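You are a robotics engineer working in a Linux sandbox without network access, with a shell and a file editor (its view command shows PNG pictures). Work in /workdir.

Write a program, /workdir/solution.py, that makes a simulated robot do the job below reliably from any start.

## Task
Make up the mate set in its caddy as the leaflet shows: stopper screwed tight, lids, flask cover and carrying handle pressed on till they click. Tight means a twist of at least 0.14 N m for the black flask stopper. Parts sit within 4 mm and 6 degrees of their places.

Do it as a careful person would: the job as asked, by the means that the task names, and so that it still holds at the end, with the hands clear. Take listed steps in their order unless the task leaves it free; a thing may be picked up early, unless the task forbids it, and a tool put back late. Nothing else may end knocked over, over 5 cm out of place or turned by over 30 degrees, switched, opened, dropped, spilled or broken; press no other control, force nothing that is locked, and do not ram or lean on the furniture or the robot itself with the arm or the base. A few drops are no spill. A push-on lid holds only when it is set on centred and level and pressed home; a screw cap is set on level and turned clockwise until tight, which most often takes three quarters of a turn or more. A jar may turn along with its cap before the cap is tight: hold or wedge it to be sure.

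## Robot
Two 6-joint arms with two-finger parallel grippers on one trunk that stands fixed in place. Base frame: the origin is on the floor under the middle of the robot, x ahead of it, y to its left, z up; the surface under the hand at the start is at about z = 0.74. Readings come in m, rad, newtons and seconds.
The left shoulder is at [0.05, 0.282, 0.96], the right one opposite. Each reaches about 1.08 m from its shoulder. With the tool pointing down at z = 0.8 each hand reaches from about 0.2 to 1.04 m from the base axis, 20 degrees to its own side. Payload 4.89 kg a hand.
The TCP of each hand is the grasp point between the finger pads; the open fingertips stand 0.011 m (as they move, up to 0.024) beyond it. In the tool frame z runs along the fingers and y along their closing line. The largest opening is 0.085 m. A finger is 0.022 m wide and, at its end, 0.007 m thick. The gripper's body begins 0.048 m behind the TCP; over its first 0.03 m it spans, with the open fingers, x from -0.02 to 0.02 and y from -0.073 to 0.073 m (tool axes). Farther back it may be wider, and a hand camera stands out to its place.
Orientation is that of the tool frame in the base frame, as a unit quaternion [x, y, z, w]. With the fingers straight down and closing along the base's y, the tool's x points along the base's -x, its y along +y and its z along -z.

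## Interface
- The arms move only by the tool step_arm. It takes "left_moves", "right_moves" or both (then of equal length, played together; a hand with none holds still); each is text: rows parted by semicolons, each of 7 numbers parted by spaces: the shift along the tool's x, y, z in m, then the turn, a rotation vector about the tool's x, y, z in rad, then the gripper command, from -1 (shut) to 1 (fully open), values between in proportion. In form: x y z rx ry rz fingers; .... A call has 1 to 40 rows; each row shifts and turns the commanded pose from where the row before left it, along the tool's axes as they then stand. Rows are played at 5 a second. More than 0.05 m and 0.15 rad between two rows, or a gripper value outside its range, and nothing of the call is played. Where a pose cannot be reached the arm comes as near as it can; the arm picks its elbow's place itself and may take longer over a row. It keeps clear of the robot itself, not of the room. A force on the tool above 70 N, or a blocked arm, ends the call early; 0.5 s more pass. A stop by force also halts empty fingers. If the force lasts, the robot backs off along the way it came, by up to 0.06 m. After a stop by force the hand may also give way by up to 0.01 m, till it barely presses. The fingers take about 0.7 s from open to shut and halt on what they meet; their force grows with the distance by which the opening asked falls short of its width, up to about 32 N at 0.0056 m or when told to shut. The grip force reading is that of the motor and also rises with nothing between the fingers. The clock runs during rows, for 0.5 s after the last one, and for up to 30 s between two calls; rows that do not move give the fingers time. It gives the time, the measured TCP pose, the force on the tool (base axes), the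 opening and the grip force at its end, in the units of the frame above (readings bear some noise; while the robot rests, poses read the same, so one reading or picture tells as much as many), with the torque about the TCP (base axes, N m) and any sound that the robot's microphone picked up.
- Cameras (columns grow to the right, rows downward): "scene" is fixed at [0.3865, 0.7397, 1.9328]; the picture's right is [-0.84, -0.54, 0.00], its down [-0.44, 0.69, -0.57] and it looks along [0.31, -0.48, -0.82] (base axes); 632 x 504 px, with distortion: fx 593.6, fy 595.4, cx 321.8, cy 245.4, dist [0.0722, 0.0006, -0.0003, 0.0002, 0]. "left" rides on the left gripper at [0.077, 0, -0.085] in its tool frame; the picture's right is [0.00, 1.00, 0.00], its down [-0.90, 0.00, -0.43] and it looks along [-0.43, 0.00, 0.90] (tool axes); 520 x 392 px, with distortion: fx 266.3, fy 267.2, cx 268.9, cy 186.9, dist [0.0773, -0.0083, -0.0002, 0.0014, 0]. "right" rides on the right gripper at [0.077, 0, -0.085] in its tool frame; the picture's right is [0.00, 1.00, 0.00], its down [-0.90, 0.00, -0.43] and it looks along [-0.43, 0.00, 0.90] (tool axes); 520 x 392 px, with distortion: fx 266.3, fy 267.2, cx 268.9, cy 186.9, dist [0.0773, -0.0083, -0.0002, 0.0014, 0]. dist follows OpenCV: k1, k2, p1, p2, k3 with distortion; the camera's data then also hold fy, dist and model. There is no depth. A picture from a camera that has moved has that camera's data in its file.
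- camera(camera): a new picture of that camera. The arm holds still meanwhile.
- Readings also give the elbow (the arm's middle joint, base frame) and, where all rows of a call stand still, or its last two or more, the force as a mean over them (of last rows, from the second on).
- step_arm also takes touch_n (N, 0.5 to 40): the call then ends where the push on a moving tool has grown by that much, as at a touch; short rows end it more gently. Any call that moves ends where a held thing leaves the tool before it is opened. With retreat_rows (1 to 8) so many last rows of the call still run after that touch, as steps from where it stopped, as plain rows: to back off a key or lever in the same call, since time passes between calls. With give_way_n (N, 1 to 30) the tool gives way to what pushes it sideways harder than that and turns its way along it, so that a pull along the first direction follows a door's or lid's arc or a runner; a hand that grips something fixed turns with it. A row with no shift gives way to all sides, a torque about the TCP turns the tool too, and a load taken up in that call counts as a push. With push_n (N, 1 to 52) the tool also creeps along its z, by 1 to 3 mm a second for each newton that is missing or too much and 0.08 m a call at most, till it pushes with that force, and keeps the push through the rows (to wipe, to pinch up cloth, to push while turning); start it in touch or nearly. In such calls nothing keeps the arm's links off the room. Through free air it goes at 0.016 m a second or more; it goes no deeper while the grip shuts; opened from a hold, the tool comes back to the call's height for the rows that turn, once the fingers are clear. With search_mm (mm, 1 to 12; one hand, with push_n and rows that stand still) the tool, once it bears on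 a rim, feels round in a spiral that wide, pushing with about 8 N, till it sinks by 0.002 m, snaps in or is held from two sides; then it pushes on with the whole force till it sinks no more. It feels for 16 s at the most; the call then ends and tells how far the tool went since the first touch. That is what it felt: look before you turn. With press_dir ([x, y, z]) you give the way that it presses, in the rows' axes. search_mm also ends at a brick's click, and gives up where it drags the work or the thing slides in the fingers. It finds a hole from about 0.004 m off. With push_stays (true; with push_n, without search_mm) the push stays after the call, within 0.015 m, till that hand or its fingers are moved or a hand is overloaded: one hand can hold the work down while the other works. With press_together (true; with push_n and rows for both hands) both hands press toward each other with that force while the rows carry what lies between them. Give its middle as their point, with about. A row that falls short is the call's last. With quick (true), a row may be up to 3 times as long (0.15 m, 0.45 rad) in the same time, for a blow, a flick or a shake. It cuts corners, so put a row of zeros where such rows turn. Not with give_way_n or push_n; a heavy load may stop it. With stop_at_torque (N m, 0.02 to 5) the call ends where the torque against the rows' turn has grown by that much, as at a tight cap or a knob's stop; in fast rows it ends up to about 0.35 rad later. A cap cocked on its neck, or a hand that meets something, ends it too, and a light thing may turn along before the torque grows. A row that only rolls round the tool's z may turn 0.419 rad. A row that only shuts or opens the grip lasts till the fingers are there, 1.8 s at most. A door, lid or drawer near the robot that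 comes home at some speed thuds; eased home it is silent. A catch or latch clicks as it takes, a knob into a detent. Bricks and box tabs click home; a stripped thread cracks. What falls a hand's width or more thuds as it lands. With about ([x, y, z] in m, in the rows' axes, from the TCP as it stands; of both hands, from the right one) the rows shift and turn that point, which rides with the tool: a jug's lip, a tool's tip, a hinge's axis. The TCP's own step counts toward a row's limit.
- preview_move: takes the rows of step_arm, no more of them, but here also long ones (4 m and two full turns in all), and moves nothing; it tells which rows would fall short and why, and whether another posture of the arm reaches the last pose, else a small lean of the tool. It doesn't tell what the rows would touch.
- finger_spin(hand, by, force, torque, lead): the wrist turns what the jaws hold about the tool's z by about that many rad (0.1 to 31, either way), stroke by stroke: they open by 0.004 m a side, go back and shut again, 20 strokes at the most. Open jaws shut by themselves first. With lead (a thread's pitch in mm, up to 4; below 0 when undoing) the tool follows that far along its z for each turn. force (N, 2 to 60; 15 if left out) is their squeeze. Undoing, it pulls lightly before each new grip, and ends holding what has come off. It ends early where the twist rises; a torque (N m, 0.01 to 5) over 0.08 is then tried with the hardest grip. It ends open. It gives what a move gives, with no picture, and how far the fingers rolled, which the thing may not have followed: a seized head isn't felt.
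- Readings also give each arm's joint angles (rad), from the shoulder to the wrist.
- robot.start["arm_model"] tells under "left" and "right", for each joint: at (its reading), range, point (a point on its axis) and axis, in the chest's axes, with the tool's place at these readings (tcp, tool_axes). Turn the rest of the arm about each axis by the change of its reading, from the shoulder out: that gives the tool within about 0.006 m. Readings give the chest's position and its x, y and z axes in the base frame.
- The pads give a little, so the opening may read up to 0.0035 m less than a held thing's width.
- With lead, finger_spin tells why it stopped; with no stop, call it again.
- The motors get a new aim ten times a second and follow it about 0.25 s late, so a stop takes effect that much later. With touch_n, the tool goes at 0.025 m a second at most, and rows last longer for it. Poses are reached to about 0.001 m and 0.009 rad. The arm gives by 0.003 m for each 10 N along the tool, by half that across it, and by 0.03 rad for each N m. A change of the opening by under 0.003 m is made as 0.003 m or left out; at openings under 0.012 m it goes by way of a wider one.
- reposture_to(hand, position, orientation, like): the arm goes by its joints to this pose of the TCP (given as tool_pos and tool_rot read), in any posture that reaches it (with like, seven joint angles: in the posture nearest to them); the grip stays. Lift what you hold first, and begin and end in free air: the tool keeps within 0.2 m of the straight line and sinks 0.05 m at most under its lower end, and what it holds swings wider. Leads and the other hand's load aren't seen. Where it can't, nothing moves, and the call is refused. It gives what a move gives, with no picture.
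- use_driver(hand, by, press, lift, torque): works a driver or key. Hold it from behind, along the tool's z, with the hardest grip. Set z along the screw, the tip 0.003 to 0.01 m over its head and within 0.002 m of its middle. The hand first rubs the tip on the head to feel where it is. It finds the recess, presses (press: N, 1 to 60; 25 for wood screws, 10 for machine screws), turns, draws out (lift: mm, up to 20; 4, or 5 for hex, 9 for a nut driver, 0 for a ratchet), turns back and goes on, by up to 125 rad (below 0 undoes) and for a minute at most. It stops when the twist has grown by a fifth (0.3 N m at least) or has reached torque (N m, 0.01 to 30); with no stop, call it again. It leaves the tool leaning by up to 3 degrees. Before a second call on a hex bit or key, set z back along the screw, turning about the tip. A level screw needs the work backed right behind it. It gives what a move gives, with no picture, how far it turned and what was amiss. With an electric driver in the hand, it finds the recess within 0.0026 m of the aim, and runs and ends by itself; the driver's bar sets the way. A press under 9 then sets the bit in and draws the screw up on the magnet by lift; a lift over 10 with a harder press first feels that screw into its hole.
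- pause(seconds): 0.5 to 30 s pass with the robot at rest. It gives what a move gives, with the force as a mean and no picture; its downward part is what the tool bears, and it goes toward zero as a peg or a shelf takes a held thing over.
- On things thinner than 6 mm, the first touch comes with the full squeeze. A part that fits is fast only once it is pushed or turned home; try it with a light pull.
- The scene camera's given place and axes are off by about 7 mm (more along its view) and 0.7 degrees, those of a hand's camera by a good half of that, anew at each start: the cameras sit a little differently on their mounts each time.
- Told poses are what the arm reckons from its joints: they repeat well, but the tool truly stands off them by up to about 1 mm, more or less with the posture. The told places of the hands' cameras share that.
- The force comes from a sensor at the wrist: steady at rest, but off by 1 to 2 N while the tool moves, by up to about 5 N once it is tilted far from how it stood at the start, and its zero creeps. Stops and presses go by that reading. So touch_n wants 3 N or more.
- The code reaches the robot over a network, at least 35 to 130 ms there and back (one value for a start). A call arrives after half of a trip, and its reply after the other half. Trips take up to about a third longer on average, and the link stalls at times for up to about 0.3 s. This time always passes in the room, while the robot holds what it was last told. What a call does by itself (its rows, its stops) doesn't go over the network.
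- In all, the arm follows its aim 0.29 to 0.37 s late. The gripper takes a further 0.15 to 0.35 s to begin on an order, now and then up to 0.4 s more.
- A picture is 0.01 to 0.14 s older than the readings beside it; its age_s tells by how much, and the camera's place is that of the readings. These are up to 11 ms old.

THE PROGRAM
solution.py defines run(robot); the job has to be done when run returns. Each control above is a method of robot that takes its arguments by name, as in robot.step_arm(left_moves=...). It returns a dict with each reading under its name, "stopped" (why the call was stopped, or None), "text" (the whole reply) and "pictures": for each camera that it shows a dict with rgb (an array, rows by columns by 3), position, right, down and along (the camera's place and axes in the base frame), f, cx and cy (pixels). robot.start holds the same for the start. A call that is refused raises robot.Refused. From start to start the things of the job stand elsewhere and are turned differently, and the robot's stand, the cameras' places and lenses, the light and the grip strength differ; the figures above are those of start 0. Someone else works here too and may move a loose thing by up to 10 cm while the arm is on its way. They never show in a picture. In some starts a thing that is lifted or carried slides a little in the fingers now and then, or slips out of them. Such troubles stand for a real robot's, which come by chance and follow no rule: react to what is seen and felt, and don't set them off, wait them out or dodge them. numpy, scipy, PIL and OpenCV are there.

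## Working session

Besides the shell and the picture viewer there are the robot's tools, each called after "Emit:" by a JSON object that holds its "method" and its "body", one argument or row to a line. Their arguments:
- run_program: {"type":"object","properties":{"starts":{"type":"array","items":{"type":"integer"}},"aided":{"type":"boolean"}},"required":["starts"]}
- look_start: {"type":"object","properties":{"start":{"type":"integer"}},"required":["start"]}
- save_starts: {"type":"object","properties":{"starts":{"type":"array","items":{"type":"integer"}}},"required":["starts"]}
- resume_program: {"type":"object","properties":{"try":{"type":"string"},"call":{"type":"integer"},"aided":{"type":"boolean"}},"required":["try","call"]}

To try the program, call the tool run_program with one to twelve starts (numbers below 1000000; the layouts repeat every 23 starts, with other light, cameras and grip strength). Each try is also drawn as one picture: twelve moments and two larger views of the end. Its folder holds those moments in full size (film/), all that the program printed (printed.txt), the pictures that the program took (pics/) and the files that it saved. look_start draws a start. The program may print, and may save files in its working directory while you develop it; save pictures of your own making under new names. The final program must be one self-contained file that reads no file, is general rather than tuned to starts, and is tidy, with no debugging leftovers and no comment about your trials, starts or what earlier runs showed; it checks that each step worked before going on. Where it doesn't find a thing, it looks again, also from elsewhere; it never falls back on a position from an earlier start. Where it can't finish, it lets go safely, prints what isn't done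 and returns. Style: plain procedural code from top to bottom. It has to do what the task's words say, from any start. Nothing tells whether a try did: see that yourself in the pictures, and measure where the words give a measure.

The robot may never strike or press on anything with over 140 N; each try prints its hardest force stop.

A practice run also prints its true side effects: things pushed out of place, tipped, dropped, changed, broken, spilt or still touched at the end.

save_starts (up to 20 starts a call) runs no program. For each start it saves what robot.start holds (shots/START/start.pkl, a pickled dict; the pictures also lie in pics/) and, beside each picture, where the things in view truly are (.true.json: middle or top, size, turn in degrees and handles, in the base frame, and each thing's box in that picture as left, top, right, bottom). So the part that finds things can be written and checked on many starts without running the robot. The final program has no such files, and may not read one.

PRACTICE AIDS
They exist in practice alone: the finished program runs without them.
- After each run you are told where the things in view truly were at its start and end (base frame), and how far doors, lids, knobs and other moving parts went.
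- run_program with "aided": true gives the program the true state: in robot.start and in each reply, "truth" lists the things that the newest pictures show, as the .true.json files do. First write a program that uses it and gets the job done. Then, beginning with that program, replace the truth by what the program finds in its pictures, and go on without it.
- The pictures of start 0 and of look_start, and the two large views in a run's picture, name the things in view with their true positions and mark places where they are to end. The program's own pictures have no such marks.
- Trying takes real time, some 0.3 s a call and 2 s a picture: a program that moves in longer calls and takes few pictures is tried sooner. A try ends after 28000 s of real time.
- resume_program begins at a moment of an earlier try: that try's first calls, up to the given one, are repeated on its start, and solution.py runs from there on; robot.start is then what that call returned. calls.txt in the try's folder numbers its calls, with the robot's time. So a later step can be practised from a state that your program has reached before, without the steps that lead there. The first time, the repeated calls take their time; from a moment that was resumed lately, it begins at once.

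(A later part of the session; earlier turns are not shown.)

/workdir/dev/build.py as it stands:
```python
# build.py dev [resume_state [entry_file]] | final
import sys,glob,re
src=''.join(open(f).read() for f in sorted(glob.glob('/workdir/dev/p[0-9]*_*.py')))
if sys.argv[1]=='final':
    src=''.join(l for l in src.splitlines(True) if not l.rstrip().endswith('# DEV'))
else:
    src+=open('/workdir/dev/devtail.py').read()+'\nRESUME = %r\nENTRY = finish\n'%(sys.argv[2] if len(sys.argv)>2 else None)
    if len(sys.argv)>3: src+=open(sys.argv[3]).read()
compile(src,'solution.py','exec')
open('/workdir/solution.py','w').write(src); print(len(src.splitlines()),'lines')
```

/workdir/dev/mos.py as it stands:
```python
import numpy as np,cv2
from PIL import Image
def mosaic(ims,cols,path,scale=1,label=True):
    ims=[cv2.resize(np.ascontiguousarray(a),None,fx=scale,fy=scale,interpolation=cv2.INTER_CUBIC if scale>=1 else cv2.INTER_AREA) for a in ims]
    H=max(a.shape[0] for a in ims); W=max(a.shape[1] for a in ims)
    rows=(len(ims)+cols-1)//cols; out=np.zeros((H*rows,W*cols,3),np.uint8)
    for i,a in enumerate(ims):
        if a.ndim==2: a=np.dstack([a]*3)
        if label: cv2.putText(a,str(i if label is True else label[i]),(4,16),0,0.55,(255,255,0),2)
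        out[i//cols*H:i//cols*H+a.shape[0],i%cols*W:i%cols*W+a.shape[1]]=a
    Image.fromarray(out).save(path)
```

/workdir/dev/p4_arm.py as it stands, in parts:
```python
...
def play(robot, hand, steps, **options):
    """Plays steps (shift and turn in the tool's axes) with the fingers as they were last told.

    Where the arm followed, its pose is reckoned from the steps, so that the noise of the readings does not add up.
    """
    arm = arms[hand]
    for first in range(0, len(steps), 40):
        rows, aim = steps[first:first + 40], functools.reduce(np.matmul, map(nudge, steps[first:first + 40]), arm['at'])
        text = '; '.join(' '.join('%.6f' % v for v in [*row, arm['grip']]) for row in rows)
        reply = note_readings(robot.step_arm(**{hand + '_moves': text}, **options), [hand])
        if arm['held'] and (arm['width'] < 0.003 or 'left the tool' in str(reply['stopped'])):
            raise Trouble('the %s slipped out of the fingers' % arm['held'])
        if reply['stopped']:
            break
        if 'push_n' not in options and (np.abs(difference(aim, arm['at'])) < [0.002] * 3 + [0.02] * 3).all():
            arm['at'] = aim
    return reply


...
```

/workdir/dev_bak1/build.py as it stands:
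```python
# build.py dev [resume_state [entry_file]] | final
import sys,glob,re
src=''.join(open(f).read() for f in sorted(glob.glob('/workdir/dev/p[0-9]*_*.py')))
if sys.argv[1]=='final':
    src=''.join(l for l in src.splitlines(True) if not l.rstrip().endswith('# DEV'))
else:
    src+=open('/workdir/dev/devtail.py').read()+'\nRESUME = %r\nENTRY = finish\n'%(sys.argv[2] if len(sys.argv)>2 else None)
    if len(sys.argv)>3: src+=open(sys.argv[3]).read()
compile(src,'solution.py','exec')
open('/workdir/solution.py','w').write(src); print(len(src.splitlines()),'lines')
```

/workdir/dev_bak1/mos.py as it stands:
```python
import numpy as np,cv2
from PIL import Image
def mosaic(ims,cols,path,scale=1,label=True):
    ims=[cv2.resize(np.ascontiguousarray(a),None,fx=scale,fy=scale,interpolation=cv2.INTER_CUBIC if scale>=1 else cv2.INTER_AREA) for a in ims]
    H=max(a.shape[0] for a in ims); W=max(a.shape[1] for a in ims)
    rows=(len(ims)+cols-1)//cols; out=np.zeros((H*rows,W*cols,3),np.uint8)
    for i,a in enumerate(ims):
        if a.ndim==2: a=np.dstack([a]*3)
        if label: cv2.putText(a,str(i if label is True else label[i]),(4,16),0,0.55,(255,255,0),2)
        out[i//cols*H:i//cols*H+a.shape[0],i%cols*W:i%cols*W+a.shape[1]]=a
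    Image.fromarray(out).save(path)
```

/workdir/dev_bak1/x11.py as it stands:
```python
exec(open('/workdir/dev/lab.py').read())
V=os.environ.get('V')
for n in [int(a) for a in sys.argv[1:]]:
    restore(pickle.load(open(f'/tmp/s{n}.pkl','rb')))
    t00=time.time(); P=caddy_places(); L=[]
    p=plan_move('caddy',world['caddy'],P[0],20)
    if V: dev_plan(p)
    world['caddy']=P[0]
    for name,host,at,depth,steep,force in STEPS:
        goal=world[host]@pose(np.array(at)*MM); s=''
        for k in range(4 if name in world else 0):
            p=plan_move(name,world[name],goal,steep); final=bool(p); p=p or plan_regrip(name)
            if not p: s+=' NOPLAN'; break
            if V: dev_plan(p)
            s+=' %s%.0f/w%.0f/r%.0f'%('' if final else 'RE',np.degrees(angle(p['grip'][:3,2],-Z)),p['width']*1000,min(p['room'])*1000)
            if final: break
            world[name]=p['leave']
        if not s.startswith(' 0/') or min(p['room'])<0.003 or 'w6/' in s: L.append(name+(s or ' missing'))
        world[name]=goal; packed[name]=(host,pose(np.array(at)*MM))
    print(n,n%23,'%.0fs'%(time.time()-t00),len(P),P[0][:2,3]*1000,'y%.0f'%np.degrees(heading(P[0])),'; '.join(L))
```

```bash
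sleep 200; cat /tmp/allplan.out | cut -c1-200 | tail -60; cat /workdir/dev/x11.py
```

```text
exec(open('/workdir/dev/lab.py').read())
V=os.environ.get('V')
def state_of(a):
    if '_' in a:
        d=glob.glob(f'/workdir/runs/{a}/')[0]; f=min(glob.glob(d+'state_*.pkl'),key=lambda f:int(f.split('_')[-1][:-4])); return pickle.load(open(f,'rb'))
    return pickle.load(open(f'/tmp/s{a}.pkl','rb'))
def route1(h,T):
    if not route(h,T): raise Trouble()
for a in sys.argv[1:]:
    restore(state_of(a)); done.clear()
    for h in HANDS: arms[h]['at']=facing([0.5,0.5*arms[h]['side'],1.1],0)
    t00=time.time(); P=caddy_places(world['caddy']); L=[]; S=[]
    def inspect(*a): pass
    def take(robot,p):
        if V: dev_plan(p)
        h=p['hand']; a=arms[h]; home=a['at']; nm=p['name']; t=world[nm]@p['take']; l=p['leave']@p['grip']; a['width']=p['opening']; stage='in'
        try:
            route1(h,t@pose(-Z*STANDOFF)); stage='carry'; W=world.pop(nm)
            try:
                a.update(held=nm,hold=inverse(p['grip']),width=p['width'],at=pose(Z*LIFT)@t)
                route1(h,pose(Z*((STEPS[nm][2]+20)*MM if 'direct' in p else 0.03))@l); stage='out'
                world[nm]=p['leave']; a.update(held=None,width=p['parting'],at=l@pose(-Z*STANDOFF)); route1(h,home)
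            finally: world[nm]=W
        except Trouble: S.append('NOROUTE-'+stage)
        a.update(held=None,at=home,width=0.085)
        S.append('%s%s%.0f/w%.0f/r%.0f'%(p['hand'][0],'' if p['name']==name else '['+p['name']+']',np.degrees(angle(p['grip'][:3,2],-Z)),p['width']*1000,min(p['room'])*1000)+('' if 'direct' in p else '>T%.0f'%np.degrees(angle(p['goal'][:3,2],Z)))); DEV['p']=p
    def put_aside(robot,h,g): T=DEV['p']['leave']; nm=DEV['p']['name']; world[nm]=pose(-Z*headroom(nm,T).min())@T
    name='caddy'
    p=plan_aside('caddy')
    if not p: L.append('caddy NOPLAN')
    world['caddy']=p['goal'] if p else P[0]; C=world['caddy']
    S.clear(); t1=time.time(); make_room(None); L.append('room %.0fs '%(time.time()-t1)+' '.join(S))
    for name in STEPS:
        S.clear()
        if name not in world: S.append('missing')
        else:
            try: fetch(None,name,0)
            except Trouble: S.append('NOPLAN')
        s=' '.join(S)
        if len(S)>1 or 'NO' in s or np.degrees(angle(DEV['p']['grip'][:3,2],-Z))>16 or min(DEV['p']['room'])<0.002 or 'w6/' in s: L.append(name+' '+s)
        world[name]=seat_of(name); packed[name]=(STEPS[name][0],pose(np.array(STEPS[name][1])*MM))
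        if name=='stopper':
            try:
                h,T,st=plan_screwing(); L.append('screw %s z%.0f az%.0f n%d'%(h[0],T[2,3]*1000,np.degrees(np.arctan2(T[1,2],T[0,2])),len(st)))
            except Trouble: L.append('screw NOPLAN')
    print(a,'%.0fs'%(time.time()-t00),len(P),C[:2,3]*1000,'y%.0f'%np.degrees(heading(C)),'; '.join(L),flush=True)
```

```bash
sleep 100; cat /tmp/allplan.out | cut -c1-330
```

```text
23 16s 8 [741.3  30. ] y99 room 6s r[pourer 1]65/w18/r1>T0; green tin r35/w55/r1; screw l z848 az-21 n15
70 12s 8 [740.9 -40. ] y-107 room 3s ; red tin r35/w55/r1; screw l z848 az-17 n15
71 40s 8 [711.  70.] y-90 room 26s r[handle]90/w8/r1>T90; green tin r115/w55/r7>T90 r35/w55/r1; flask l60/w55/r3; screw l z841 az-45 n15; handle l90/w20/r4
49 14s 8 [741.1 -50. ] y73 room 4s ; screw r z841 az28 n15; pourer 2 r45/w18/r3>T0 r5/w18/r5
27 9s 8 [681.7 120. ] y90 room 2s ; screw r z841 az45 n15; pourer 2 r15/w18/r2
51 37s 8 [681.4 120. ] y90 room 19s l[handle]90/w8/r3>T90; green tin l30/w55/r1; screw r z841 az45 n15; pourer 1 r20/w18/r4; handle l90/w8/r3>T90 l90/w20/r4
75 23s 8 [741.7 -40. ] y73 room 7s ; green tin r35/w55/r8; stopper l120/w40/r4>T90 l55/w40/r9>T0 l0/w40/r8; screw r z841 az43 n15
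30 9s 8 [770.7  60. ] y107 room 3s ; green tin l50/w55/r1; screw l z848 az-28 n15
54 9s 8 [741.3 -40. ] y-107 room 2s ; screw l z848 az-17 n15
55 11s 8 [739.5 -50. ] y73 room 3s ; screw r z841 az28 n15; pourer 1 r30/w18/r3>T0 r0/w18/r6
79 37s 8 [741. -40.] y-107 room 15s ; red tin r65/w55/r3>T0 r0/w55/r5; flask l25/w55/r9; stopper l90/w40/r10>T90 l50/w40/r6>T0 l0/w40/r9; screw l z841 az-62 n15; pourer 1 r40/w18/r2>T0 r0/w18/r6
80 26s 8 [741.1  50. ] y-81 room 13s r[pourer 1]5/w18/r5>T0; green tin r135/w55/r2>T90 l30/w55/r1; screw l z841 az-36 n15; pourer 2 r65/w18/r2>T0 r0/w18/r6
35 43s 8 [711.3  80. ] y99 room 14s ; stopper l100/w40/r2>T90 l75/w40/r3>T0 l0/w40/r8; screw l z848 az-21 n15
13 11s 8 [680.6 120. ] y90 room 3s ; screw r z841 az45 n15
60 10s 8 [721.2  90. ] y-73 room 2s ; green tin l20/w55/r2; red tin r40/w55/r6; screw l z841 az-28 n15
84 10s 8 [710.9 -40. ] y73 room 2s ; green tin r35/w55/r1; screw r z841 az43 n15
16 8s 8 [721.4 -70. ] y73 room 2s ; divider 1 l0/w6/r12; divider 2 l0/w6/r12; red tin r35/w55/r1; screw r z841 az43 n15
63 12s 8 [740.3 -20. ] y-99 room 2s ; red tin r30/w55/r1; screw l z848 az-9 n15; pourer 1 r30/w18/r3>T0 r0/w18/r6
18 12s 8 [741.5  30. ] y90 room 2s ; divider 1 l0/w6/r12; red tin r30/w55/r6; screw r z848 az-0 n15; pourer 1 r20/w18/r4
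88 17s 8 [732.1 -50. ] y-107 room 6s ; screw l z841 az-62 n15; pourer 1 r40/w18/r3>T0 r5/w18/r5; pourer 2 r50/w18/r3>T0 r5/w18/r5
89 19s 8 [730.2  80. ] y-73 room 8s ; red tin r55/w55/r4>T0 l0/w55/r5; flask l110/w55/r10>T90 l40/w55/r6; screw l z841 az-28 n15
44 10s 8 [741.6  50. ] y99 room 3s ; red tin r45/w55/r5; flask l25/w55/r7; screw l z848 az-21 n15
45 14s 8 [680.7 120. ] y90 room 4s ; red tin r20/w55/r2; flask l20/w55/r10; stopper l50/w40/r6>T0 l0/w40/r8; screw r z841 az45 n15; pourer 1 l45/w18/r3>T0 l0/w18/r6; pourer 2 l20/w18/r4
```

```bash
cd /workdir/dev; python build.py dev; echo "DROPS = {'*': 0.4, 'straw': .7, 'brush': .7, 'handle': .7, 'divider': .5, 'caddy': .2}" >> ../solution.py
```

```text
2197 lines
```

Emit:
{"method": "run_program", "body": {
  "starts": [23,70,27,75,30,54,55,60],
  "aided": true
}}

```text
start 23: the program ran to its end; ended at 3392 s after 1368 calls; force stops 0; side effects: none; picture: runs/025_start23/film.png
truly, at the start (base frame, m): mate caddy middle [0.843, 0.033, 0.768], turned 157.0 degrees; caddy divider middle [0.83, 0.28, 0.784], turned 0.0 degrees; caddy divider middle [0.875, 0.28, 0.784], turned 0.0 degrees; caddy divider middle [0.92, 0.28, 0.784], turned 0.0 degrees; slim blue flask middle [0.855, 0.43, 0.822], turned -90.0 degrees; small wooden mate middle [0.705, 0.307, 0.791], turned -102.0 degrees; steel mate straw middle [0.93, 0.375, 0.826], turned -90.0 degrees; straw brush middle [0.93, 0.435, 0.813], turned -90.0 degrees; green yerba tin middle [1.004, -0.126, 0.783], turned 135.0 degrees; white pourer middle [1.001, -0.292, 0.761], turned 1.0 degrees; red sugar tin middle [0.895, -0.296, 0.789], turned 83.0 degrees; white pourer middle [0.819, -0.299, 0.764], turned -70.0 degrees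; black flask stopper middle [0.863, 0.356, 0.765], turned -65.0 degrees; steel flask cover middle [0.675, 0.482, 0.766], turned 125.0 degrees; green tin lid middle [0.664, -0.148, 0.764], turned 5.0 degrees; red tin lid middle [0.68, -0.315, 0.769], turned -91.0 degrees
truly, at the end (base frame, m): mate caddy middle [0.753, 0.042, 0.768], turned 98.0 degrees; caddy divider middle [0.752, -0.028, 0.781], turned -82.0 degrees; caddy divider middle [0.743, 0.04, 0.781], turned -82.0 degrees; caddy divider middle [0.732, 0.107, 0.781], turned -82.0 degrees; slim blue flask middle [0.757, -0.063, 0.819], turned -126.0 degrees; small wooden mate middle [0.728, 0.143, 0.788], turned 177.0 degrees; steel mate straw middle [0.801, -0.021, 0.821], turned -18.0 degrees; straw brush middle [0.875, 0.349, 0.758], turned -31.0 degrees; green yerba tin middle [0.749, 0.006, 0.786], turned -172.0 degrees; red sugar tin middle [0.739, 0.073, 0.786], turned -126.0 degrees; steel flask cover middle [0.757, -0.063, 0.894], turned 130.0 degrees; green tin lid middle [0.749, 0.006, 0.831], turned -9.0 degrees; red tin lid middle [0.739, 0.073, 0.831], turned -95.0 degrees; carrying handle middle [0.743, 0.04, 0.864], turned 98.0 degrees
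The set is made up.
t 3392 cpu 298 packed 15 troubles 16

start 70: the program ran to its end; ended at 1543 s after 662 calls; force stops 0; side effects: mate sugar lid is still touched; picture: runs/025_start70/film.png
truly, at the start (base frame, m): mate caddy middle [0.83, -0.04, 0.768], turned -159.0 degrees; caddy divider middle [0.83, 0.18, 0.784], turned 0.0 degrees; caddy divider middle [0.875, 0.18, 0.784], turned 0.0 degrees; caddy divider middle [0.92, 0.18, 0.784], turned 0.0 degrees; slim blue flask middle [0.734, 0.466, 0.768], turned -176.0 degrees; small wooden mate middle [0.751, 0.161, 0.791], turned -135.0 degrees; steel mate straw middle [0.93, 0.275, 0.826], turned -90.0 degrees; straw brush middle [0.93, 0.335, 0.814], turned -90.0 degrees; green yerba tin middle [0.895, -0.314, 0.789], turned 2.0 degrees; white pourer middle [0.812, -0.352, 0.764], turned -23.0 degrees; red sugar tin middle [1.013, -0.27, 0.784], turned -162.0 degrees; white pourer middle [0.974, -0.368, 0.764], turned -173.0 degrees; black flask stopper middle [0.692, 0.281, 0.765], turned -46.0 degrees; steel flask cover middle [0.684, 0.389, 0.766], turned 76.0 degrees; green tin lid middle [0.652, -0.381, 0.765], turned -138.0 degrees; red tin lid middle [0.688, -0.248, 0.766], turned -79.0 degrees
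truly, at the end (base frame, m): mate caddy middle [0.732, -0.036, 0.768], turned -107.0 degrees; caddy divider middle [0.763, 0.025, 0.781], turned -107.0 degrees; caddy divider middle [0.742, -0.04, 0.781], turned -107.0 degrees; caddy divider middle [0.723, -0.105, 0.781], turned -107.0 degrees; slim blue flask middle [0.774, 0.056, 0.819], turned 130.0 degrees; small wooden mate middle [0.714, -0.137, 0.788], turned 127.0 degrees; steel mate straw middle [0.93, 0.275, 0.826], turned -90.0 degrees; straw brush middle [0.93, 0.335, 0.814], turned -90.0 degrees; green yerba tin middle [0.753, -0.007, 0.786], turned 78.0 degrees; white pourer middle [0.753, -0.007, 0.83], turned 31.0 degrees; red sugar tin middle [0.733, -0.073, 0.786], turned 117.0 degrees; white pourer middle [0.734, -0.073, 0.83], turned -35.0 degrees; black flask stopper middle [0.774, 0.056, 0.892], turned -65.0 degrees; steel flask cover middle [0.684, 0.389, 0.766], turned 76.0 degrees; green tin lid middle [0.652, -0.381, 0.765], turned -138.0 degrees; red tin lid middle [0.777, -0.39, 1.095], turned -89.0 degrees
Stopped: there is no free way for the right hand.
The set is made up.
t 1543 cpu 240 packed 10 troubles 33

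start 27: the program ran to its end; ended at 2794 s after 1193 calls; force stops 0; side effects: none; picture: runs/025_start27/film.png
truly, at the start (base frame, m): mate caddy middle [0.824, 0.124, 0.768], turned 37.0 degrees; caddy divider middle [0.828, 0.378, 0.784], turned 0.0 degrees; caddy divider middle [0.873, 0.379, 0.784], turned 0.0 degrees; caddy divider middle [0.918, 0.379, 0.784], turned 0.0 degrees; slim blue flask middle [0.823, 0.509, 0.822], turned -33.0 degrees; small wooden mate middle [0.743, 0.375, 0.791], turned -90.0 degrees; steel mate straw middle [0.927, 0.474, 0.826], turned -90.0 degrees; straw brush middle [0.927, 0.534, 0.813], turned -90.0 degrees; green yerba tin middle [0.899, -0.078, 0.789], turned -5.0 degrees; white pourer middle [0.823, -0.161, 0.764], turned 53.0 degrees; red sugar tin middle [0.91, -0.19, 0.789], turned -90.0 degrees; white pourer middle [0.984, -0.146, 0.764], turned -179.0 degrees; black flask stopper middle [0.694, 0.461, 0.766], turned -121.0 degrees; steel flask cover middle [0.669, 0.547, 0.769], turned -62.0 degrees; green tin lid middle [0.744, -0.071, 0.769], turned -153.0 degrees; red tin lid middle [0.74, -0.19, 0.769], turned 180.0 degrees
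truly, at the end (base frame, m): mate caddy middle [0.694, 0.119, 0.768], turned 90.0 degrees; caddy divider middle [0.683, 0.051, 0.781], turned 90.0 degrees; caddy divider middle [0.683, 0.119, 0.781], turned -90.0 degrees; caddy divider middle [0.683, 0.187, 0.781], turned -90.0 degrees; slim blue flask middle [0.682, 0.017, 0.819], turned -76.0 degrees; small wooden mate middle [0.683, 0.221, 0.788], turned 173.0 degrees; steel mate straw middle [0.733, 0.05, 0.821], turned -82.0 degrees; straw brush middle [0.733, 0.187, 0.808], turned -85.0 degrees; green yerba tin middle [0.685, 0.087, 0.787], turned -75.0 degrees; red sugar tin middle [0.684, 0.153, 0.786], turned 52.0 degrees; steel flask cover middle [0.682, 0.017, 0.894], turned -109.0 degrees; green tin lid middle [0.685, 0.086, 0.831], turned 29.0 degrees; red tin lid middle [0.684, 0.153, 0.831], turned -74.0 degrees; carrying handle middle [0.683, 0.119, 0.864], turned 90.0 degrees
The set is made up.
t 2794 cpu 223 packed 16 troubles 12

start 75: the program ran to its end; ended at 2786 s after 1122 calls; force stops 0; side effects: mate flask cup on the floor; picture: runs/025_start75/film.png
truly, at the start (base frame, m): mate caddy middle [0.774, -0.161, 0.768], turned 9.0 degrees; caddy divider middle [0.829, 0.187, 0.784], turned -1.0 degrees; caddy divider middle [0.874, 0.186, 0.784], turned -1.0 degrees; caddy divider middle [0.919, 0.185, 0.784], turned -1.0 degrees; slim blue flask middle [0.785, 0.365, 0.822], turned 168.0 degrees; small wooden mate middle [0.736, 0.168, 0.791], turned 49.0 degrees; steel mate straw middle [0.931, 0.28, 0.826], turned -91.0 degrees; straw brush middle [0.932, 0.34, 0.813], turned -91.0 degrees; green yerba tin middle [1.02, -0.339, 0.783], turned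 -86.0 degrees; white pourer middle [0.863, -0.303, 0.764], turned 93.0 degrees; red sugar tin middle [0.997, -0.175, 0.778], turned 152.0 degrees; white pourer middle [0.825, -0.39, 0.764], turned -90.0 degrees; black flask stopper middle [0.915, 0.435, 0.754], turned 77.0 degrees; steel flask cover middle [0.673, 0.34, 0.769], turned -166.0 degrees; green tin lid middle [0.695, -0.299, 0.769], turned -92.0 degrees; red tin lid middle [0.695, -0.39, 0.769], turned -101.0 degrees
truly, at the end (base frame, m): mate caddy middle [0.752, -0.042, 0.768], turned 73.0 degrees; caddy divider middle [0.723, -0.104, 0.781], turned -107.0 degrees; caddy divider middle [0.742, -0.038, 0.781], turned -107.0 degrees; caddy divider middle [0.762, 0.027, 0.781], turned -107.0 degrees; slim blue flask middle [0.712, -0.136, 0.819], turned 124.0 degrees; small wooden mate middle [0.772, 0.059, 0.788], turned -48.0 degrees; steel mate straw middle [0.77, -0.119, 0.821], turned -27.0 degrees; straw brush middle [0.81, 0.011, 0.808], turned -99.0 degrees; green yerba tin middle [0.733, -0.071, 0.786], turned -66.0 degrees; red sugar tin middle [0.754, -0.006, 0.786], turned 12.0 degrees; black flask stopper middle [0.834, 0.357, 0.771], turned 90.0 degrees; green tin lid middle [0.733, -0.071, 0.831], turned -37.0 degrees; red tin lid middle [0.754, -0.006, 0.831], turned -20.0 degrees; carrying handle middle [0.742, -0.038, 0.864], turned 73.0 degrees
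The set is made up.
t 2786 cpu 239 packed 14 troubles 14

start 30: the program ran to its end; ended at 2082 s after 825 calls; force stops 0; side effects: none; picture: runs/025_start30/film.png
truly, at the start (base frame, m): mate caddy middle [0.845, 0.097, 0.768], turned 27.0 degrees; caddy divider middle [0.873, 0.33, 0.784], turned -3.0 degrees; caddy divider middle [0.918, 0.328, 0.784], turned -3.0 degrees; caddy divider middle [0.963, 0.325, 0.784], turned -3.0 degrees; slim blue flask middle [0.875, 0.444, 0.822], turned -179.0 degrees; small wooden mate middle [0.762, 0.316, 0.791], turned 166.0 degrees; steel mate straw middle [0.979, 0.419, 0.826], turned -93.0 degrees; straw brush middle [0.982, 0.479, 0.813], turned -93.0 degrees; green yerba tin middle [1.017, -0.022, 0.769], turned 9.0 degrees; white pourer middle [0.911, -0.16, 0.764], turned -180.0 degrees; red sugar tin middle [1.005, -0.228, 0.789], turned -109.0 degrees; white pourer middle [0.844, -0.236, 0.764], turned 139.0 degrees; black flask stopper middle [0.743, 0.408, 0.766], turned -13.0 degrees; steel flask cover middle [0.882, 0.549, 0.767], turned 134.0 degrees; green tin lid middle [0.727, -0.084, 0.764], turned 33.0 degrees; red tin lid middle [0.711, -0.251, 0.767], turned 135.0 degrees
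truly, at the end (base frame, m): mate caddy middle [0.781, 0.062, 0.768], turned 108.0 degrees; caddy divider middle [0.792, -0.006, 0.781], turned -73.0 degrees; caddy divider middle [0.771, 0.059, 0.781], turned -72.0 degrees; caddy divider middle [0.751, 0.124, 0.781], turned -73.0 degrees; slim blue flask middle [1.047, 0.057, 0.767], turned -26.0 degrees; small wooden mate middle [0.747, 0.286, 0.78], turned 155.0 degrees; steel mate straw middle [0.84, 0.008, 0.821], turned -150.0 degrees; straw brush middle [0.799, 0.14, 0.808], turned 131.0 degrees; green yerba tin middle [0.782, 0.027, 0.786], turned -162.0 degrees; red sugar tin middle [0.762, 0.091, 0.786], turned -12.0 degrees; black flask stopper middle [0.743, 0.408, 0.766], turned -13.0 degrees; steel flask cover middle [0.882, 0.549, 0.767], turned 134.0 degrees; green tin lid middle [0.782, 0.027, 0.831], turned -31.0 degrees; red tin lid middle [0.762, 0.091, 0.831], turned 141.0 degrees; carrying handle middle [0.771, 0.059, 0.864], turned 108.0 degrees
The set is made up.
t 2082 cpu 306 packed 12 troubles 12

start 54: the program ran to its end; ended at 3202 s after 1303 calls; force stops 0; side effects: none; picture: runs/025_start54/film.png
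truly, at the start (base frame, m): mate caddy middle [0.833, -0.042, 0.768], turned -158.0 degrees; caddy divider middle [0.825, 0.189, 0.784], turned -3.0 degrees; caddy divider middle [0.87, 0.186, 0.784], turned -3.0 degrees; caddy divider middle [0.915, 0.184, 0.784], turned -3.0 degrees; slim blue flask middle [0.866, 0.376, 0.822], turned 0.0 degrees; small wooden mate middle [0.742, 0.166, 0.791], turned -18.0 degrees; steel mate straw middle [0.93, 0.278, 0.826], turned -93.0 degrees; straw brush middle [0.934, 0.338, 0.813], turned -93.0 degrees; green yerba tin middle [0.942, -0.226, 0.784], turned 135.0 degrees; white pourer middle [0.768, -0.291, 0.764], turned 149.0 degrees; red sugar tin middle [0.927, -0.371, 0.789], turned 2.0 degrees; white pourer middle [0.825, -0.39, 0.764], turned -90.0 degrees; black flask stopper middle [0.777, 0.274, 0.765], turned -160.0 degrees; steel flask cover middle [0.673, 0.345, 0.768], turned -1.0 degrees; green tin lid middle [0.669, -0.26, 0.765], turned -124.0 degrees; red tin lid middle [0.726, -0.391, 0.769], turned -59.0 degrees
truly, at the end (base frame, m): mate caddy middle [0.733, -0.039, 0.768], turned -107.0 degrees; caddy divider middle [0.763, 0.024, 0.781], turned -106.0 degrees; caddy divider middle [0.742, -0.041, 0.782], turned -106.0 degrees; caddy divider middle [0.724, -0.107, 0.781], turned -106.0 degrees; slim blue flask middle [0.773, 0.057, 0.819], turned -29.0 degrees; small wooden mate middle [0.714, -0.14, 0.788], turned -115.0 degrees; steel mate straw middle [1.025, 0.244, 0.751], turned 75.0 degrees; straw brush middle [0.675, -0.092, 0.808], turned -103.0 degrees; green yerba tin middle [0.752, -0.01, 0.786], turned -5.0 degrees; red sugar tin middle [0.733, -0.073, 0.786], turned 104.0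 degrees; steel flask cover middle [0.773, 0.057, 0.894], turned -8.0 degrees; green tin lid middle [0.752, -0.01, 0.831], turned -163.0 degrees; red tin lid middle [0.733, -0.073, 0.831], turned 30.0 degrees; carrying handle middle [0.743, -0.042, 0.864], turned -107.0 degrees
The set is made up.
t 3202 cpu 220 packed 15 troubles 17

start 55: the program ran to its end; ended at 2924 s after 1176 calls; force stops 0; side effects: none; picture: runs/025_start55/film.png
truly, at the start (base frame, m): mate caddy middle [0.799, -0.063, 0.768], turned -7.0 degrees; caddy divider middle [0.823, 0.183, 0.784], turned 2.0 degrees; caddy divider middle [0.868, 0.185, 0.784], turned 2.0 degrees; caddy divider middle [0.913, 0.186, 0.784], turned 2.0 degrees; slim blue flask middle [0.851, 0.367, 0.822], turned -36.0 degrees; small wooden mate middle [0.704, 0.158, 0.791], turned -134.0 degrees; steel mate straw middle [0.92, 0.281, 0.826], turned -88.0 degrees; straw brush middle [0.918, 0.341, 0.813], turned -88.0 degrees; green yerba tin middle [0.895, -0.276, 0.789], turned 85.0 degrees; white pourer middle [0.894, -0.354, 0.764], turned -90.0 degrees; red sugar tin middle [0.976, -0.39, 0.789], turned -37.0 degrees; white pourer middle [0.999, -0.245, 0.759], turned -125.0 degrees; black flask stopper middle [0.967, 0.23, 0.754], turned -179.0 degrees; steel flask cover middle [0.747, 0.396, 0.767], turned 54.0 degrees; green tin lid middle [0.659, -0.278, 0.767], turned -65.0 degrees; red tin lid middle [0.719, -0.386, 0.769], turned 48.0 degrees
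truly, at the end (base frame, m): mate caddy middle [0.753, -0.061, 0.768], turned 71.0 degrees; caddy divider middle [0.721, -0.123, 0.781], turned -109.0 degrees; caddy divider middle [0.743, -0.058, 0.781], turned -109.0 degrees; caddy divider middle [0.765, 0.006, 0.781], turned -109.0 degrees; slim blue flask middle [0.71, -0.153, 0.819], turned -78.0 degrees; small wooden mate middle [0.775, 0.038, 0.788], turned 140.0 degrees; steel mate straw middle [0.77, -0.137, 0.821], turned -17.0 degrees; green yerba tin middle [0.733, -0.091, 0.786], turned 152.0 degrees; red sugar tin middle [0.754, -0.027, 0.786], turned -113.0 degrees; steel flask cover middle [0.71, -0.153, 0.894], turned -48.0 degrees; green tin lid middle [0.733, -0.091, 0.831], turned -175.0 degrees; red tin lid middle [0.754, -0.027, 0.831], turned 130.0 degrees; carrying handle middle [0.743, -0.058, 0.864], turned 71.0 degrees
The set is made up.
t 2924 cpu 225 packed 16 troubles 13

start 60: the program ran to its end; ended at 2796 s after 1125 calls; force stops 0; side effects: none; picture: runs/025_start60/film.png
truly, at the start (base frame, m): mate caddy middle [0.826, 0.131, 0.768], turned -13.0 degrees; caddy divider middle [0.83, 0.33, 0.784], turned 0.0 degrees; caddy divider middle [0.875, 0.33, 0.784], turned 0.0 degrees; caddy divider middle [0.92, 0.33, 0.784], turned 0.0 degrees; slim blue flask middle [0.87, 0.504, 0.822], turned -79.0 degrees; small wooden mate middle [0.713, 0.33, 0.791], turned -96.0 degrees; steel mate straw middle [0.93, 0.425, 0.826], turned -90.0 degrees; straw brush middle [0.93, 0.485, 0.813], turned -90.0 degrees; green yerba tin middle [0.944, -0.077, 0.784], turned 123.0 degrees; white pourer middle [0.817, -0.127, 0.764], turned -6.0 degrees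; red sugar tin middle [0.999, -0.197, 0.785], turned -141.0 degrees; white pourer middle [0.813, -0.236, 0.764], turned -92.0 degrees; black flask stopper middle [0.644, 0.461, 0.76], turned -90.0 degrees; steel flask cover middle [0.785, 0.495, 0.771], turned -165.0 degrees; green tin lid middle [0.668, -0.098, 0.766], turned 178.0 degrees; red tin lid middle [0.728, -0.232, 0.769], turned 178.0 degrees
truly, at the end (base frame, m): mate caddy middle [0.712, 0.086, 0.768], turned -73.0 degrees; caddy divider middle [0.702, 0.154, 0.781], turned -73.0 degrees; caddy divider middle [0.723, 0.089, 0.781], turned -73.0 degrees; caddy divider middle [0.743, 0.024, 0.781], turned -73.0 degrees; slim blue flask middle [0.691, 0.186, 0.819], turned -110.0 degrees; small wooden mate middle [0.753, -0.009, 0.788], turned -166.0 degrees; steel mate straw middle [0.655, 0.138, 0.821], turned -63.0 degrees; straw brush middle [0.694, 0.009, 0.808], turned -98.0 degrees; green yerba tin middle [0.713, 0.122, 0.786], turned -86.0 degrees; red sugar tin middle [0.734, 0.056, 0.786], turned -61.0 degrees; steel flask cover middle [0.691, 0.186, 0.894], turned 172.0 degrees; green tin lid middle [0.713, 0.122, 0.831], turned -154.0 degrees; red tin lid middle [0.734, 0.056, 0.831], turned -58.0 degrees; carrying handle middle [0.722, 0.089, 0.864], turned 107.0 degrees
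The set is made up.
t 2796 cpu 263 packed 16 troubles 11
```

```bash
cd /workdir/runs; for d in 025_*; do echo "== $d"; grep -E "^(DROP|TROUBLE|GIVEUP)|MISSING" $d/log.txt | sed 's/TROUBLE/T/; s/slipped out of the fingers/slip/' | cut -c1-110 | uniq -c | awk '{$1=($1>1?$1"x":""); printf "%s;", $0}' | cut -c1-1800; echo; done
```

```text
== 025_start23
 DROP pourer 1 row 1; T the pourer 1 slip; DROP divider 3 row 0; T the divider 3 slip; DROP green tin row 0; T the green tin slip; DROP mate row 0; T the mate slip;2x T the handle is not where it should be; DROP handle row 8; T the handle slip; DROP pourer 2 row 0; T the pourer 2 slip; DROP red lid row 0; T the red lid slip; DROP green lid row 1; T the green lid slip; T the green lid does not go in; green lid MISSING [([0.72, 0.502, 1.092], 1)]; DROP straw row 7; T the straw slip; DROP brush row 3; T the brush slip;3x T the fingers did not get hold of the brush; GIVEUP brush the fingers did not get hold of the brush;

== 025_start27
 DROP caddy row 4; T the caddy slip; DROP green tin row 0; T the green tin slip; DROP divider 1 row 8; T the divider 1 slip; DROP pourer 2 row 0; T the pourer 2 slip; DROP divider 2 row 0; T the divider 2 slip; DROP mate row 4; T the mate slip; DROP flask row 4; T the flask slip; DROP green lid row 1; T the green lid slip; T the green lid does not go in; green lid MISSING [([0.72, 0.502, 1.091], 2)]; DROP straw row 0; T the straw slip; DROP brush row 2; T the brush slip; DROP handle row 0; T the handle slip;

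== 025_start30
 DROP divider 1 row 0; T the divider 1 slip;2x T the divider 3 slip; DROP mate row 10; T the mate slip; mate MISSING [([0.74, 0.202, 0.826], 0)]; T the mate is not to be seen; mate MISSING [([0.74, 0.202, 0.826], 0)]; T the mate is not to be seen; mate MISSING [([0.74, 0.202, 0.826], 0)]; T the mate is not to be seen; GIVEUP mate the mate is not to be seen; mate MISSING [([0.74, 0.202, 0.826], 0)]; DROP flask row 9; T the flask slip; mate MISSING [([0.739, 0.202, 0.826], 0)]; T there is no way to grip the flask; mate MISSING [([0.739, 0.202, 0.826], 0)];2x T there is no way to grip the flask; GIVEUP flask there is no way to grip the flask; DROP pourer 2 row 1; T the pourer 2 slip;

== 025_start54
 DROP divider 2 row 6; T the divider 2 slip; divider 2 MISSING [([0.762, 0.024, 0.781], 0), ([0.838, 0.038, 0.774], 90), ([0.915, 0.184, 0.784], 0)]; T the divider 2 is not to be seen; DROP divider 3 row 2; T the divider 3 slip; DROP red tin row 7; T the red tin slip; T the mate slip; DROP flask row 0; T the flask slip; DROP pourer 1 row 7; T the pourer 1 slip; T the pourer 2 slip; T the left hand did not arrive: None; pourer 2 MISSING [([0.753, -0.007, 0.83], 0), ([0.72, -0.499, 1.075], 0)]; T the red lid slip; T the left hand did not arrive: None; red lid MISSING [([0.72, -0.501, 1.09], 0)]; DROP straw row 0; T the straw slip;3x T the fingers did not get hold of the straw; GIVEUP straw the fingers did not get hold of the straw; DROP brush row 0; T the brush slip; DROP handle row 9; T the handle slip;

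== 025_start55
 T the caddy slip; DROP divider 1 row 1; T the divider 1 slip; DROP green tin row 3; T the green tin slip; DROP mate row 0; T the mate slip; DROP flask row 0; T the flask slip; DROP stopper row 0; T the stopper slip; DROP pourer 1 row 7; T the pourer 1 slip; T the left hand did not arrive: None; pourer 1 MISSING [([0.894, -0.354, 0.764], 0), ([0.718, -0.499, 1.073], 0)]; DROP cover row 0; T the cover slip; DROP brush row 8;2x T the brush slip; T the caddy is not where it should be; brush MISSING [([0.746, 0.5, 1.038], 40)]; DROP handle row 4; T the handle slip;

== 025_start60
 DROP divider 1 row 5; T the divider 1 slip; DROP divider 3 row 0; T the divider 3 slip; DROP flask row 0; T the flask slip; DROP stopper row 7; T the stopper slip; T the fingers did not get hold of the stopper; T the stopper is not where it should be; DROP green lid row 3; T the green lid slip; DROP cover row 2; T the cover slip; T the fingers did not get hold of the cover; DROP straw row 0; T the straw slip; DROP brush row 7; T the brush slip;

== 025_start70
 DROP red tin row 0; T the red tin slip; DROP stopper row 0; T the stopper slip; DROP red lid row 0; T the red lid slip; T the red lid is not where it should be; T there is no place to set the red lid down; T there is no free way for the right hand; GIVEUP red lid there is no free way for the right hand;4x T there is no free way for the right hand; GIVEUP green lid there is no free way for the right hand;4x T there is no free way for the right hand; GIVEUP cover there is no free way for the right hand;4x T there is no free way for the right hand; GIVEUP straw there is no free way for the right hand;4x T there is no free way for the right hand; GIVEUP brush there is no free way for the right hand;4x T there is no free way for the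 right hand; GIVEUP handle there is no free way for the right hand;7x T there is no free way for the right hand;

== 025_start75
 DROP divider 1 row 5; T the divider 1 slip; DROP green tin row 9; T the green tin slip; DROP mate row 0; T the mate slip;3x T the stopper is not where it should be; T the fingers did not get hold of the stopper; GIVEUP stopper the fingers did not get hold of the stopper; DROP pourer 2 row 8; T the pourer 2 slip; T the cover slip; T the cover is not where it should be; T the fingers did not get hold of the cover; T the cover is not where it should be; GIVEUP cover the cover is not where it should be; DROP straw row 0; T the straw slip; DROP handle row 0; T the handle slip;
```

```bash
cd /workdir/runs; awk '/==== stopper/{f=1} /==== pourer 1/{f=0} f' 025_start75/log.txt | grep -vE "^#[0-9]+ pic|^  (near|packed)|^mount|^  [a-z 0-9]+ \[" | cut -c1-200 | head -70; cat ../dev/pic.py
```

```text
==== stopper call 441 t 1122
plan stopper left pitch 110 lean 70/25 roll 47/166 open 64/64 room 4.1/4.4 to [849.5 355.  770.1]
#453 t1164 step l {'touch_n': 6} F [ 0.2 -0.8  2.4] M [27. -4.  5.] w64.0 
width 40.0 40.0
grip off [ 0.  -0.4 -0.1 -3.7  0.6  1.9]
     held est-true [ 0.1  0.1 -0.1] T180/180
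#461 t1180 step l {'touch_n': 5} F [0.  0.2 1.6] M [-2. -4.  6.] w40.0 stop 11: touch
down 1.2
plan stopper left pitch 60 lean 30/60 roll -5/36 open 64/64 room 7.0/9.5 to [835.  355.  750.2]
TROUBLE the stopper is not where it should be
==== stopper call 501 t 1287
plan stopper left pitch 60 lean 30/60 roll -5/143 open 64/64 room 6.6/9.5 to [835.  295.  750.2]
TROUBLE the stopper is not where it should be
==== stopper call 541 t 1383
plan stopper left pitch 70 lean 20/70 roll -6/40 open 64/64 room 10.5/9.5 to [835.  295.  750.2]
TROUBLE the stopper is not where it should be
==== stopper call 581 t 1479
plan stopper left pitch 70 lean 20/70 roll -5/40 open 64/64 room 10.5/9.5 to [835. 295. 750.]
#594 t1522 step l {'touch_n': 6} F [-1.3 -1.   0.7] M [ 12. -14.   4.] w64.3 
TROUBLE the fingers did not get hold of the stopper
GIVEUP stopper the fingers did not get hold of the stopper
# pic.py run call[:x0,y0,x1,y1][r] ... : overlay with the state at the NEXT picture (i.e. after fits); 'r' = raw
exec(open('/workdir/dev/lab.py').read())
tp=tape(sys.argv[1]); ims=[]; labs=[]; sc=float(os.environ.get('S',1.5))
for a in sys.argv[2:]:
    raw=a.endswith('r'); a=a.rstrip('r'); k,*c=a.split(':'); k=int(k); c=[int(x) for x in c[0].split(',')] if c else None
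    v=view_at(tp,k); h=v['hand']
    if not raw:
        if arms[h]['held']: confirm_load(h,[v])
        if 'caddy' in world and in_sight(v,apply(world['caddy'],MODELS['caddy']['edges'][:,:3]),{}).sum()>50: confirm('caddy',[v])
    if raw:
        im=cv2.resize(np.clip(v['image']*float(os.environ.get('G',1)),0,255).astype(np.uint8),None,fx=sc,fy=sc,interpolation=cv2.INTER_CUBIC)
        if c: im=im[int(c[1]*sc):int(c[3]*sc),int(c[0]*sc):int(c[2]*sc)]
    else: im=overlay(v,scale=sc,crop=c)
    ims.append(im); labs.append(k)
show(ims,int(os.environ.get('C',2)),label=labs)
```

```bash
cd /workdir/runs; awk '/==== stopper/{f=1} /==== pourer 1/{f=0} f' 025_start75/log.txt | grep -vE "^mount|^  [a-z 0-9]+ \[.*y-?[0-9]+ T" | grep -E "stopper|^#.*pic" | cut -c1-160 | head -50; cat ../dev/lab.py
```

```text
==== stopper call 441 t 1122
#444 pic left
#446 pic left
#448 pic left
  inspect stopper [-0.2  0.2 -0. ] [-0.   0.   0.3] n203 e63 w61 c94
     rest stopper [915.7 434.3 754.5] est-true [ 0.7 -0.7  0.5] T180/180
plan stopper left pitch 110 lean 70/25 roll 47/166 open 64/64 room 4.1/4.4 to [849.5 355.  770.1]
#451 pic left
  near stopper [ 0.2  0.8 -0. ] [ 0. -0. -0.] n69 e61 w52 c90
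#454 pic left
  near stopper [-0.3 -0.1 -0. ] [ 0. -0.  0.] n137 e58 w52 c93
#457 pic left
  load0 stopper [ 0.2 -0.   0.2] [0. 0. 0.] n61 e56 w50 c90
#459 pic left
  load0 stopper [0.2 0.  0.3] [-0.  0. -0.] n59 e62 w57 c17
#464 pic left
  near stopper [-0.9  0.8 -0.1] [-0.   0.7  0.2] n72 e81 w77 c26
#467 pic left
#469 pic left
#471 pic left
  inspect stopper [ 0.9 -0.1  0. ] [15.   0.  -0.3] n201 e64 w62 c56
     rest stopper [835.  355.8 770.1] est-true [ 1.  -1.2 -0.9] T90/90
plan stopper left pitch 60 lean 30/60 roll -5/36 open 64/64 room 7.0/9.5 to [835.  355.  750.2]
#474 pic left
  near stopper [0.8 0.3 0.2] [-0.   0.   0.4] n70 e67 w62 c18
TROUBLE the stopper is not where it should be
#478 pic left
#480 pic left
#482 pic left
#484 pic left
#486 pic left
#488 pic left
#491 pic right
#493 pic right
#495 pic right
#497 pic right
#499 pic right
#501 pic right
  near stopper [ 0.3  0.3 -0. ] [ 0.  -0.9  0.6] n200 e63 w59 c65
==== stopper call 501 t 1287
#505 pic left
#507 pic left
#509 pic left
  inspect stopper [-0.3 -0.2 -0. ] [ 0.   0.  -0.4] n221 e65 w60 c57
     rest stopper [834.9 355.8 770.1] est-true [ 0.9 -1.2 -0.9] T90/90
plan stopper left pitch 60 lean 30/60 roll -5/143 open 64/64 room 6.6/9.5 to [835.  295.  750.2]
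#512 pic left
  near stopper [ 0.8 -0.   0.1] [-0.   0.  -0.3] n71 e67 w62 c18
TROUBLE the stopper is not where it should be
#516 pic left
# dev helpers: load the sources and saved surveys
import pickle,sys,time,glob,json
sys.path.insert(0,'/workdir/dev'); sys.path.insert(0,'/workdir')
for f in sorted(glob.glob('/workdir/dev/p[0-9]_*.py')): exec(compile(open(f).read(),f,'exec'))
exec(open('/workdir/dev/devtail.py').read())
from mos import mosaic
import os
def truth(i):
    d={}
    for c in ['scene','left','right']:
        for t in json.load(open(f'/workdir/shots/{i%23}/pics/000_{c}.true.json'))['things']: d[(t['name'],tuple(t['centre']))]=t
    return list(d.values())
SHORT={'mate caddy':'caddy','caddy divider':'divider','slim blue flask':'flask','small wooden mate':'mate','steel mate straw':'straw','straw brush':'brush','green yerba tin':'green tin','red sugar tin':'red tin','white pourer':'pourer','black flask stopper':'stopper','steel flask cover':'cover','green tin lid':'green lid','red tin lid':'red lid'}
SURV=[23,24,25,27,29,30,33,34,35,43,44,45]
def load(n):
    D=pickle.load(open(f'/workdir/runs/008_start{n}/views.pkl','rb')); world.clear()
    for hand,side in zip(HANDS,(1,-1)):
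        arms[hand]=dict(side=side,base=np.array([0.06,0.42*side,0.96]),grip=1.0,offset=np.zeros(3),held=None,hold=None,clicked=False,camera=CAMERA,width=0.085,at=facing([0.5,0.5*side,1.1],0),white=np.full(3,160.),told=np.eye(4))
    world['table']=pose([0,0,0.74]); V=[]
    for p in D['views'][1:]:
        arms[p['hand']]['width']=p['w']; V.append(make_view(p['hand'],p))
    return V
def overlay(v,things=None,scale=2,crop=None,pads=True):
    im=cv2.resize(np.clip(v['image'],0,255).astype(np.uint8),None,fx=scale,fy=scale,interpolation=cv2.INTER_CUBIC)
    al={**world,**v['loads'],**(things or {})}; S=[]
    for name,T in (things or al).items():
        if 'kind' in MODELS[name]: S.append(edge_marks(v,MODELS[name],T,al)[1])
    if pads: S.append(edge_marks(v,pads_model(v['width']),v['tool'],None)[1])
    S=np.vstack(S)
    for u in S: cv2.circle(im,tuple(np.round(((u+0.5)*scale-0.5)*16).astype(int)),11,(0,255,255),-1,cv2.LINE_AA,4)
    if crop=='auto' and len(S):
        a=np.maximum(S.min(0)-12,0)*scale; b=(S.max(0)+12)*scale; im=im[int(a[1]):int(b[1]),int(a[0]):int(b[0])]
    elif crop and crop!='auto': im=im[int(crop[1]*scale):int(crop[3]*scale),int(crop[0]*scale):int(crop[2]*scale)]
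    return im
def show(ims,cols=2,path='a',label=True): mosaic(ims,cols,f'/workdir/v/{path}.png',label=label)
np.set_printoptions(precision=1,suppress=True,linewidth=170)

def dec(p): return dict(p,rgb=cv2.imdecode(p['rgb'],1))
def tape(run):
    f=open(glob.glob(f'/workdir/runs/{run}*/tape.pkl')[0],'rb'); out={}
    while True:
        try: e=pickle.load(f)
        except Exception: return out
        out[e[0]]=e
def restore(S):
    world.clear(); world.update(S['world']); world.pop('beyond',None); world['table']=world['table'] if world['table'][0,3] else pose([0.611,0.05,0.74]); packed.clear(); packed.update(S['packed'] if isinstance(S['packed'],dict) else {}); arms.clear(); arms.update(copy.deepcopy(S['arms']))
def view_at(tp,k,after=False):
    """the view of call k, with the state just before it (or that at the next picture)"""
    _,_,kw,r,S=tp[k]; restore(S); h=kw['camera']; v=make_view(h,dec(r['pictures'][h])); arms[h]['view']=v; arms[h]['at']=v['tool']
    return v
```

```bash
cd /workdir/dev; export OMP_NUM_THREADS=1 OPENBLAS_NUM_THREADS=1; S=1.5 C=2 python pic.py 025_start75 474r 474 467r 454r
```

```text
(no output)
```

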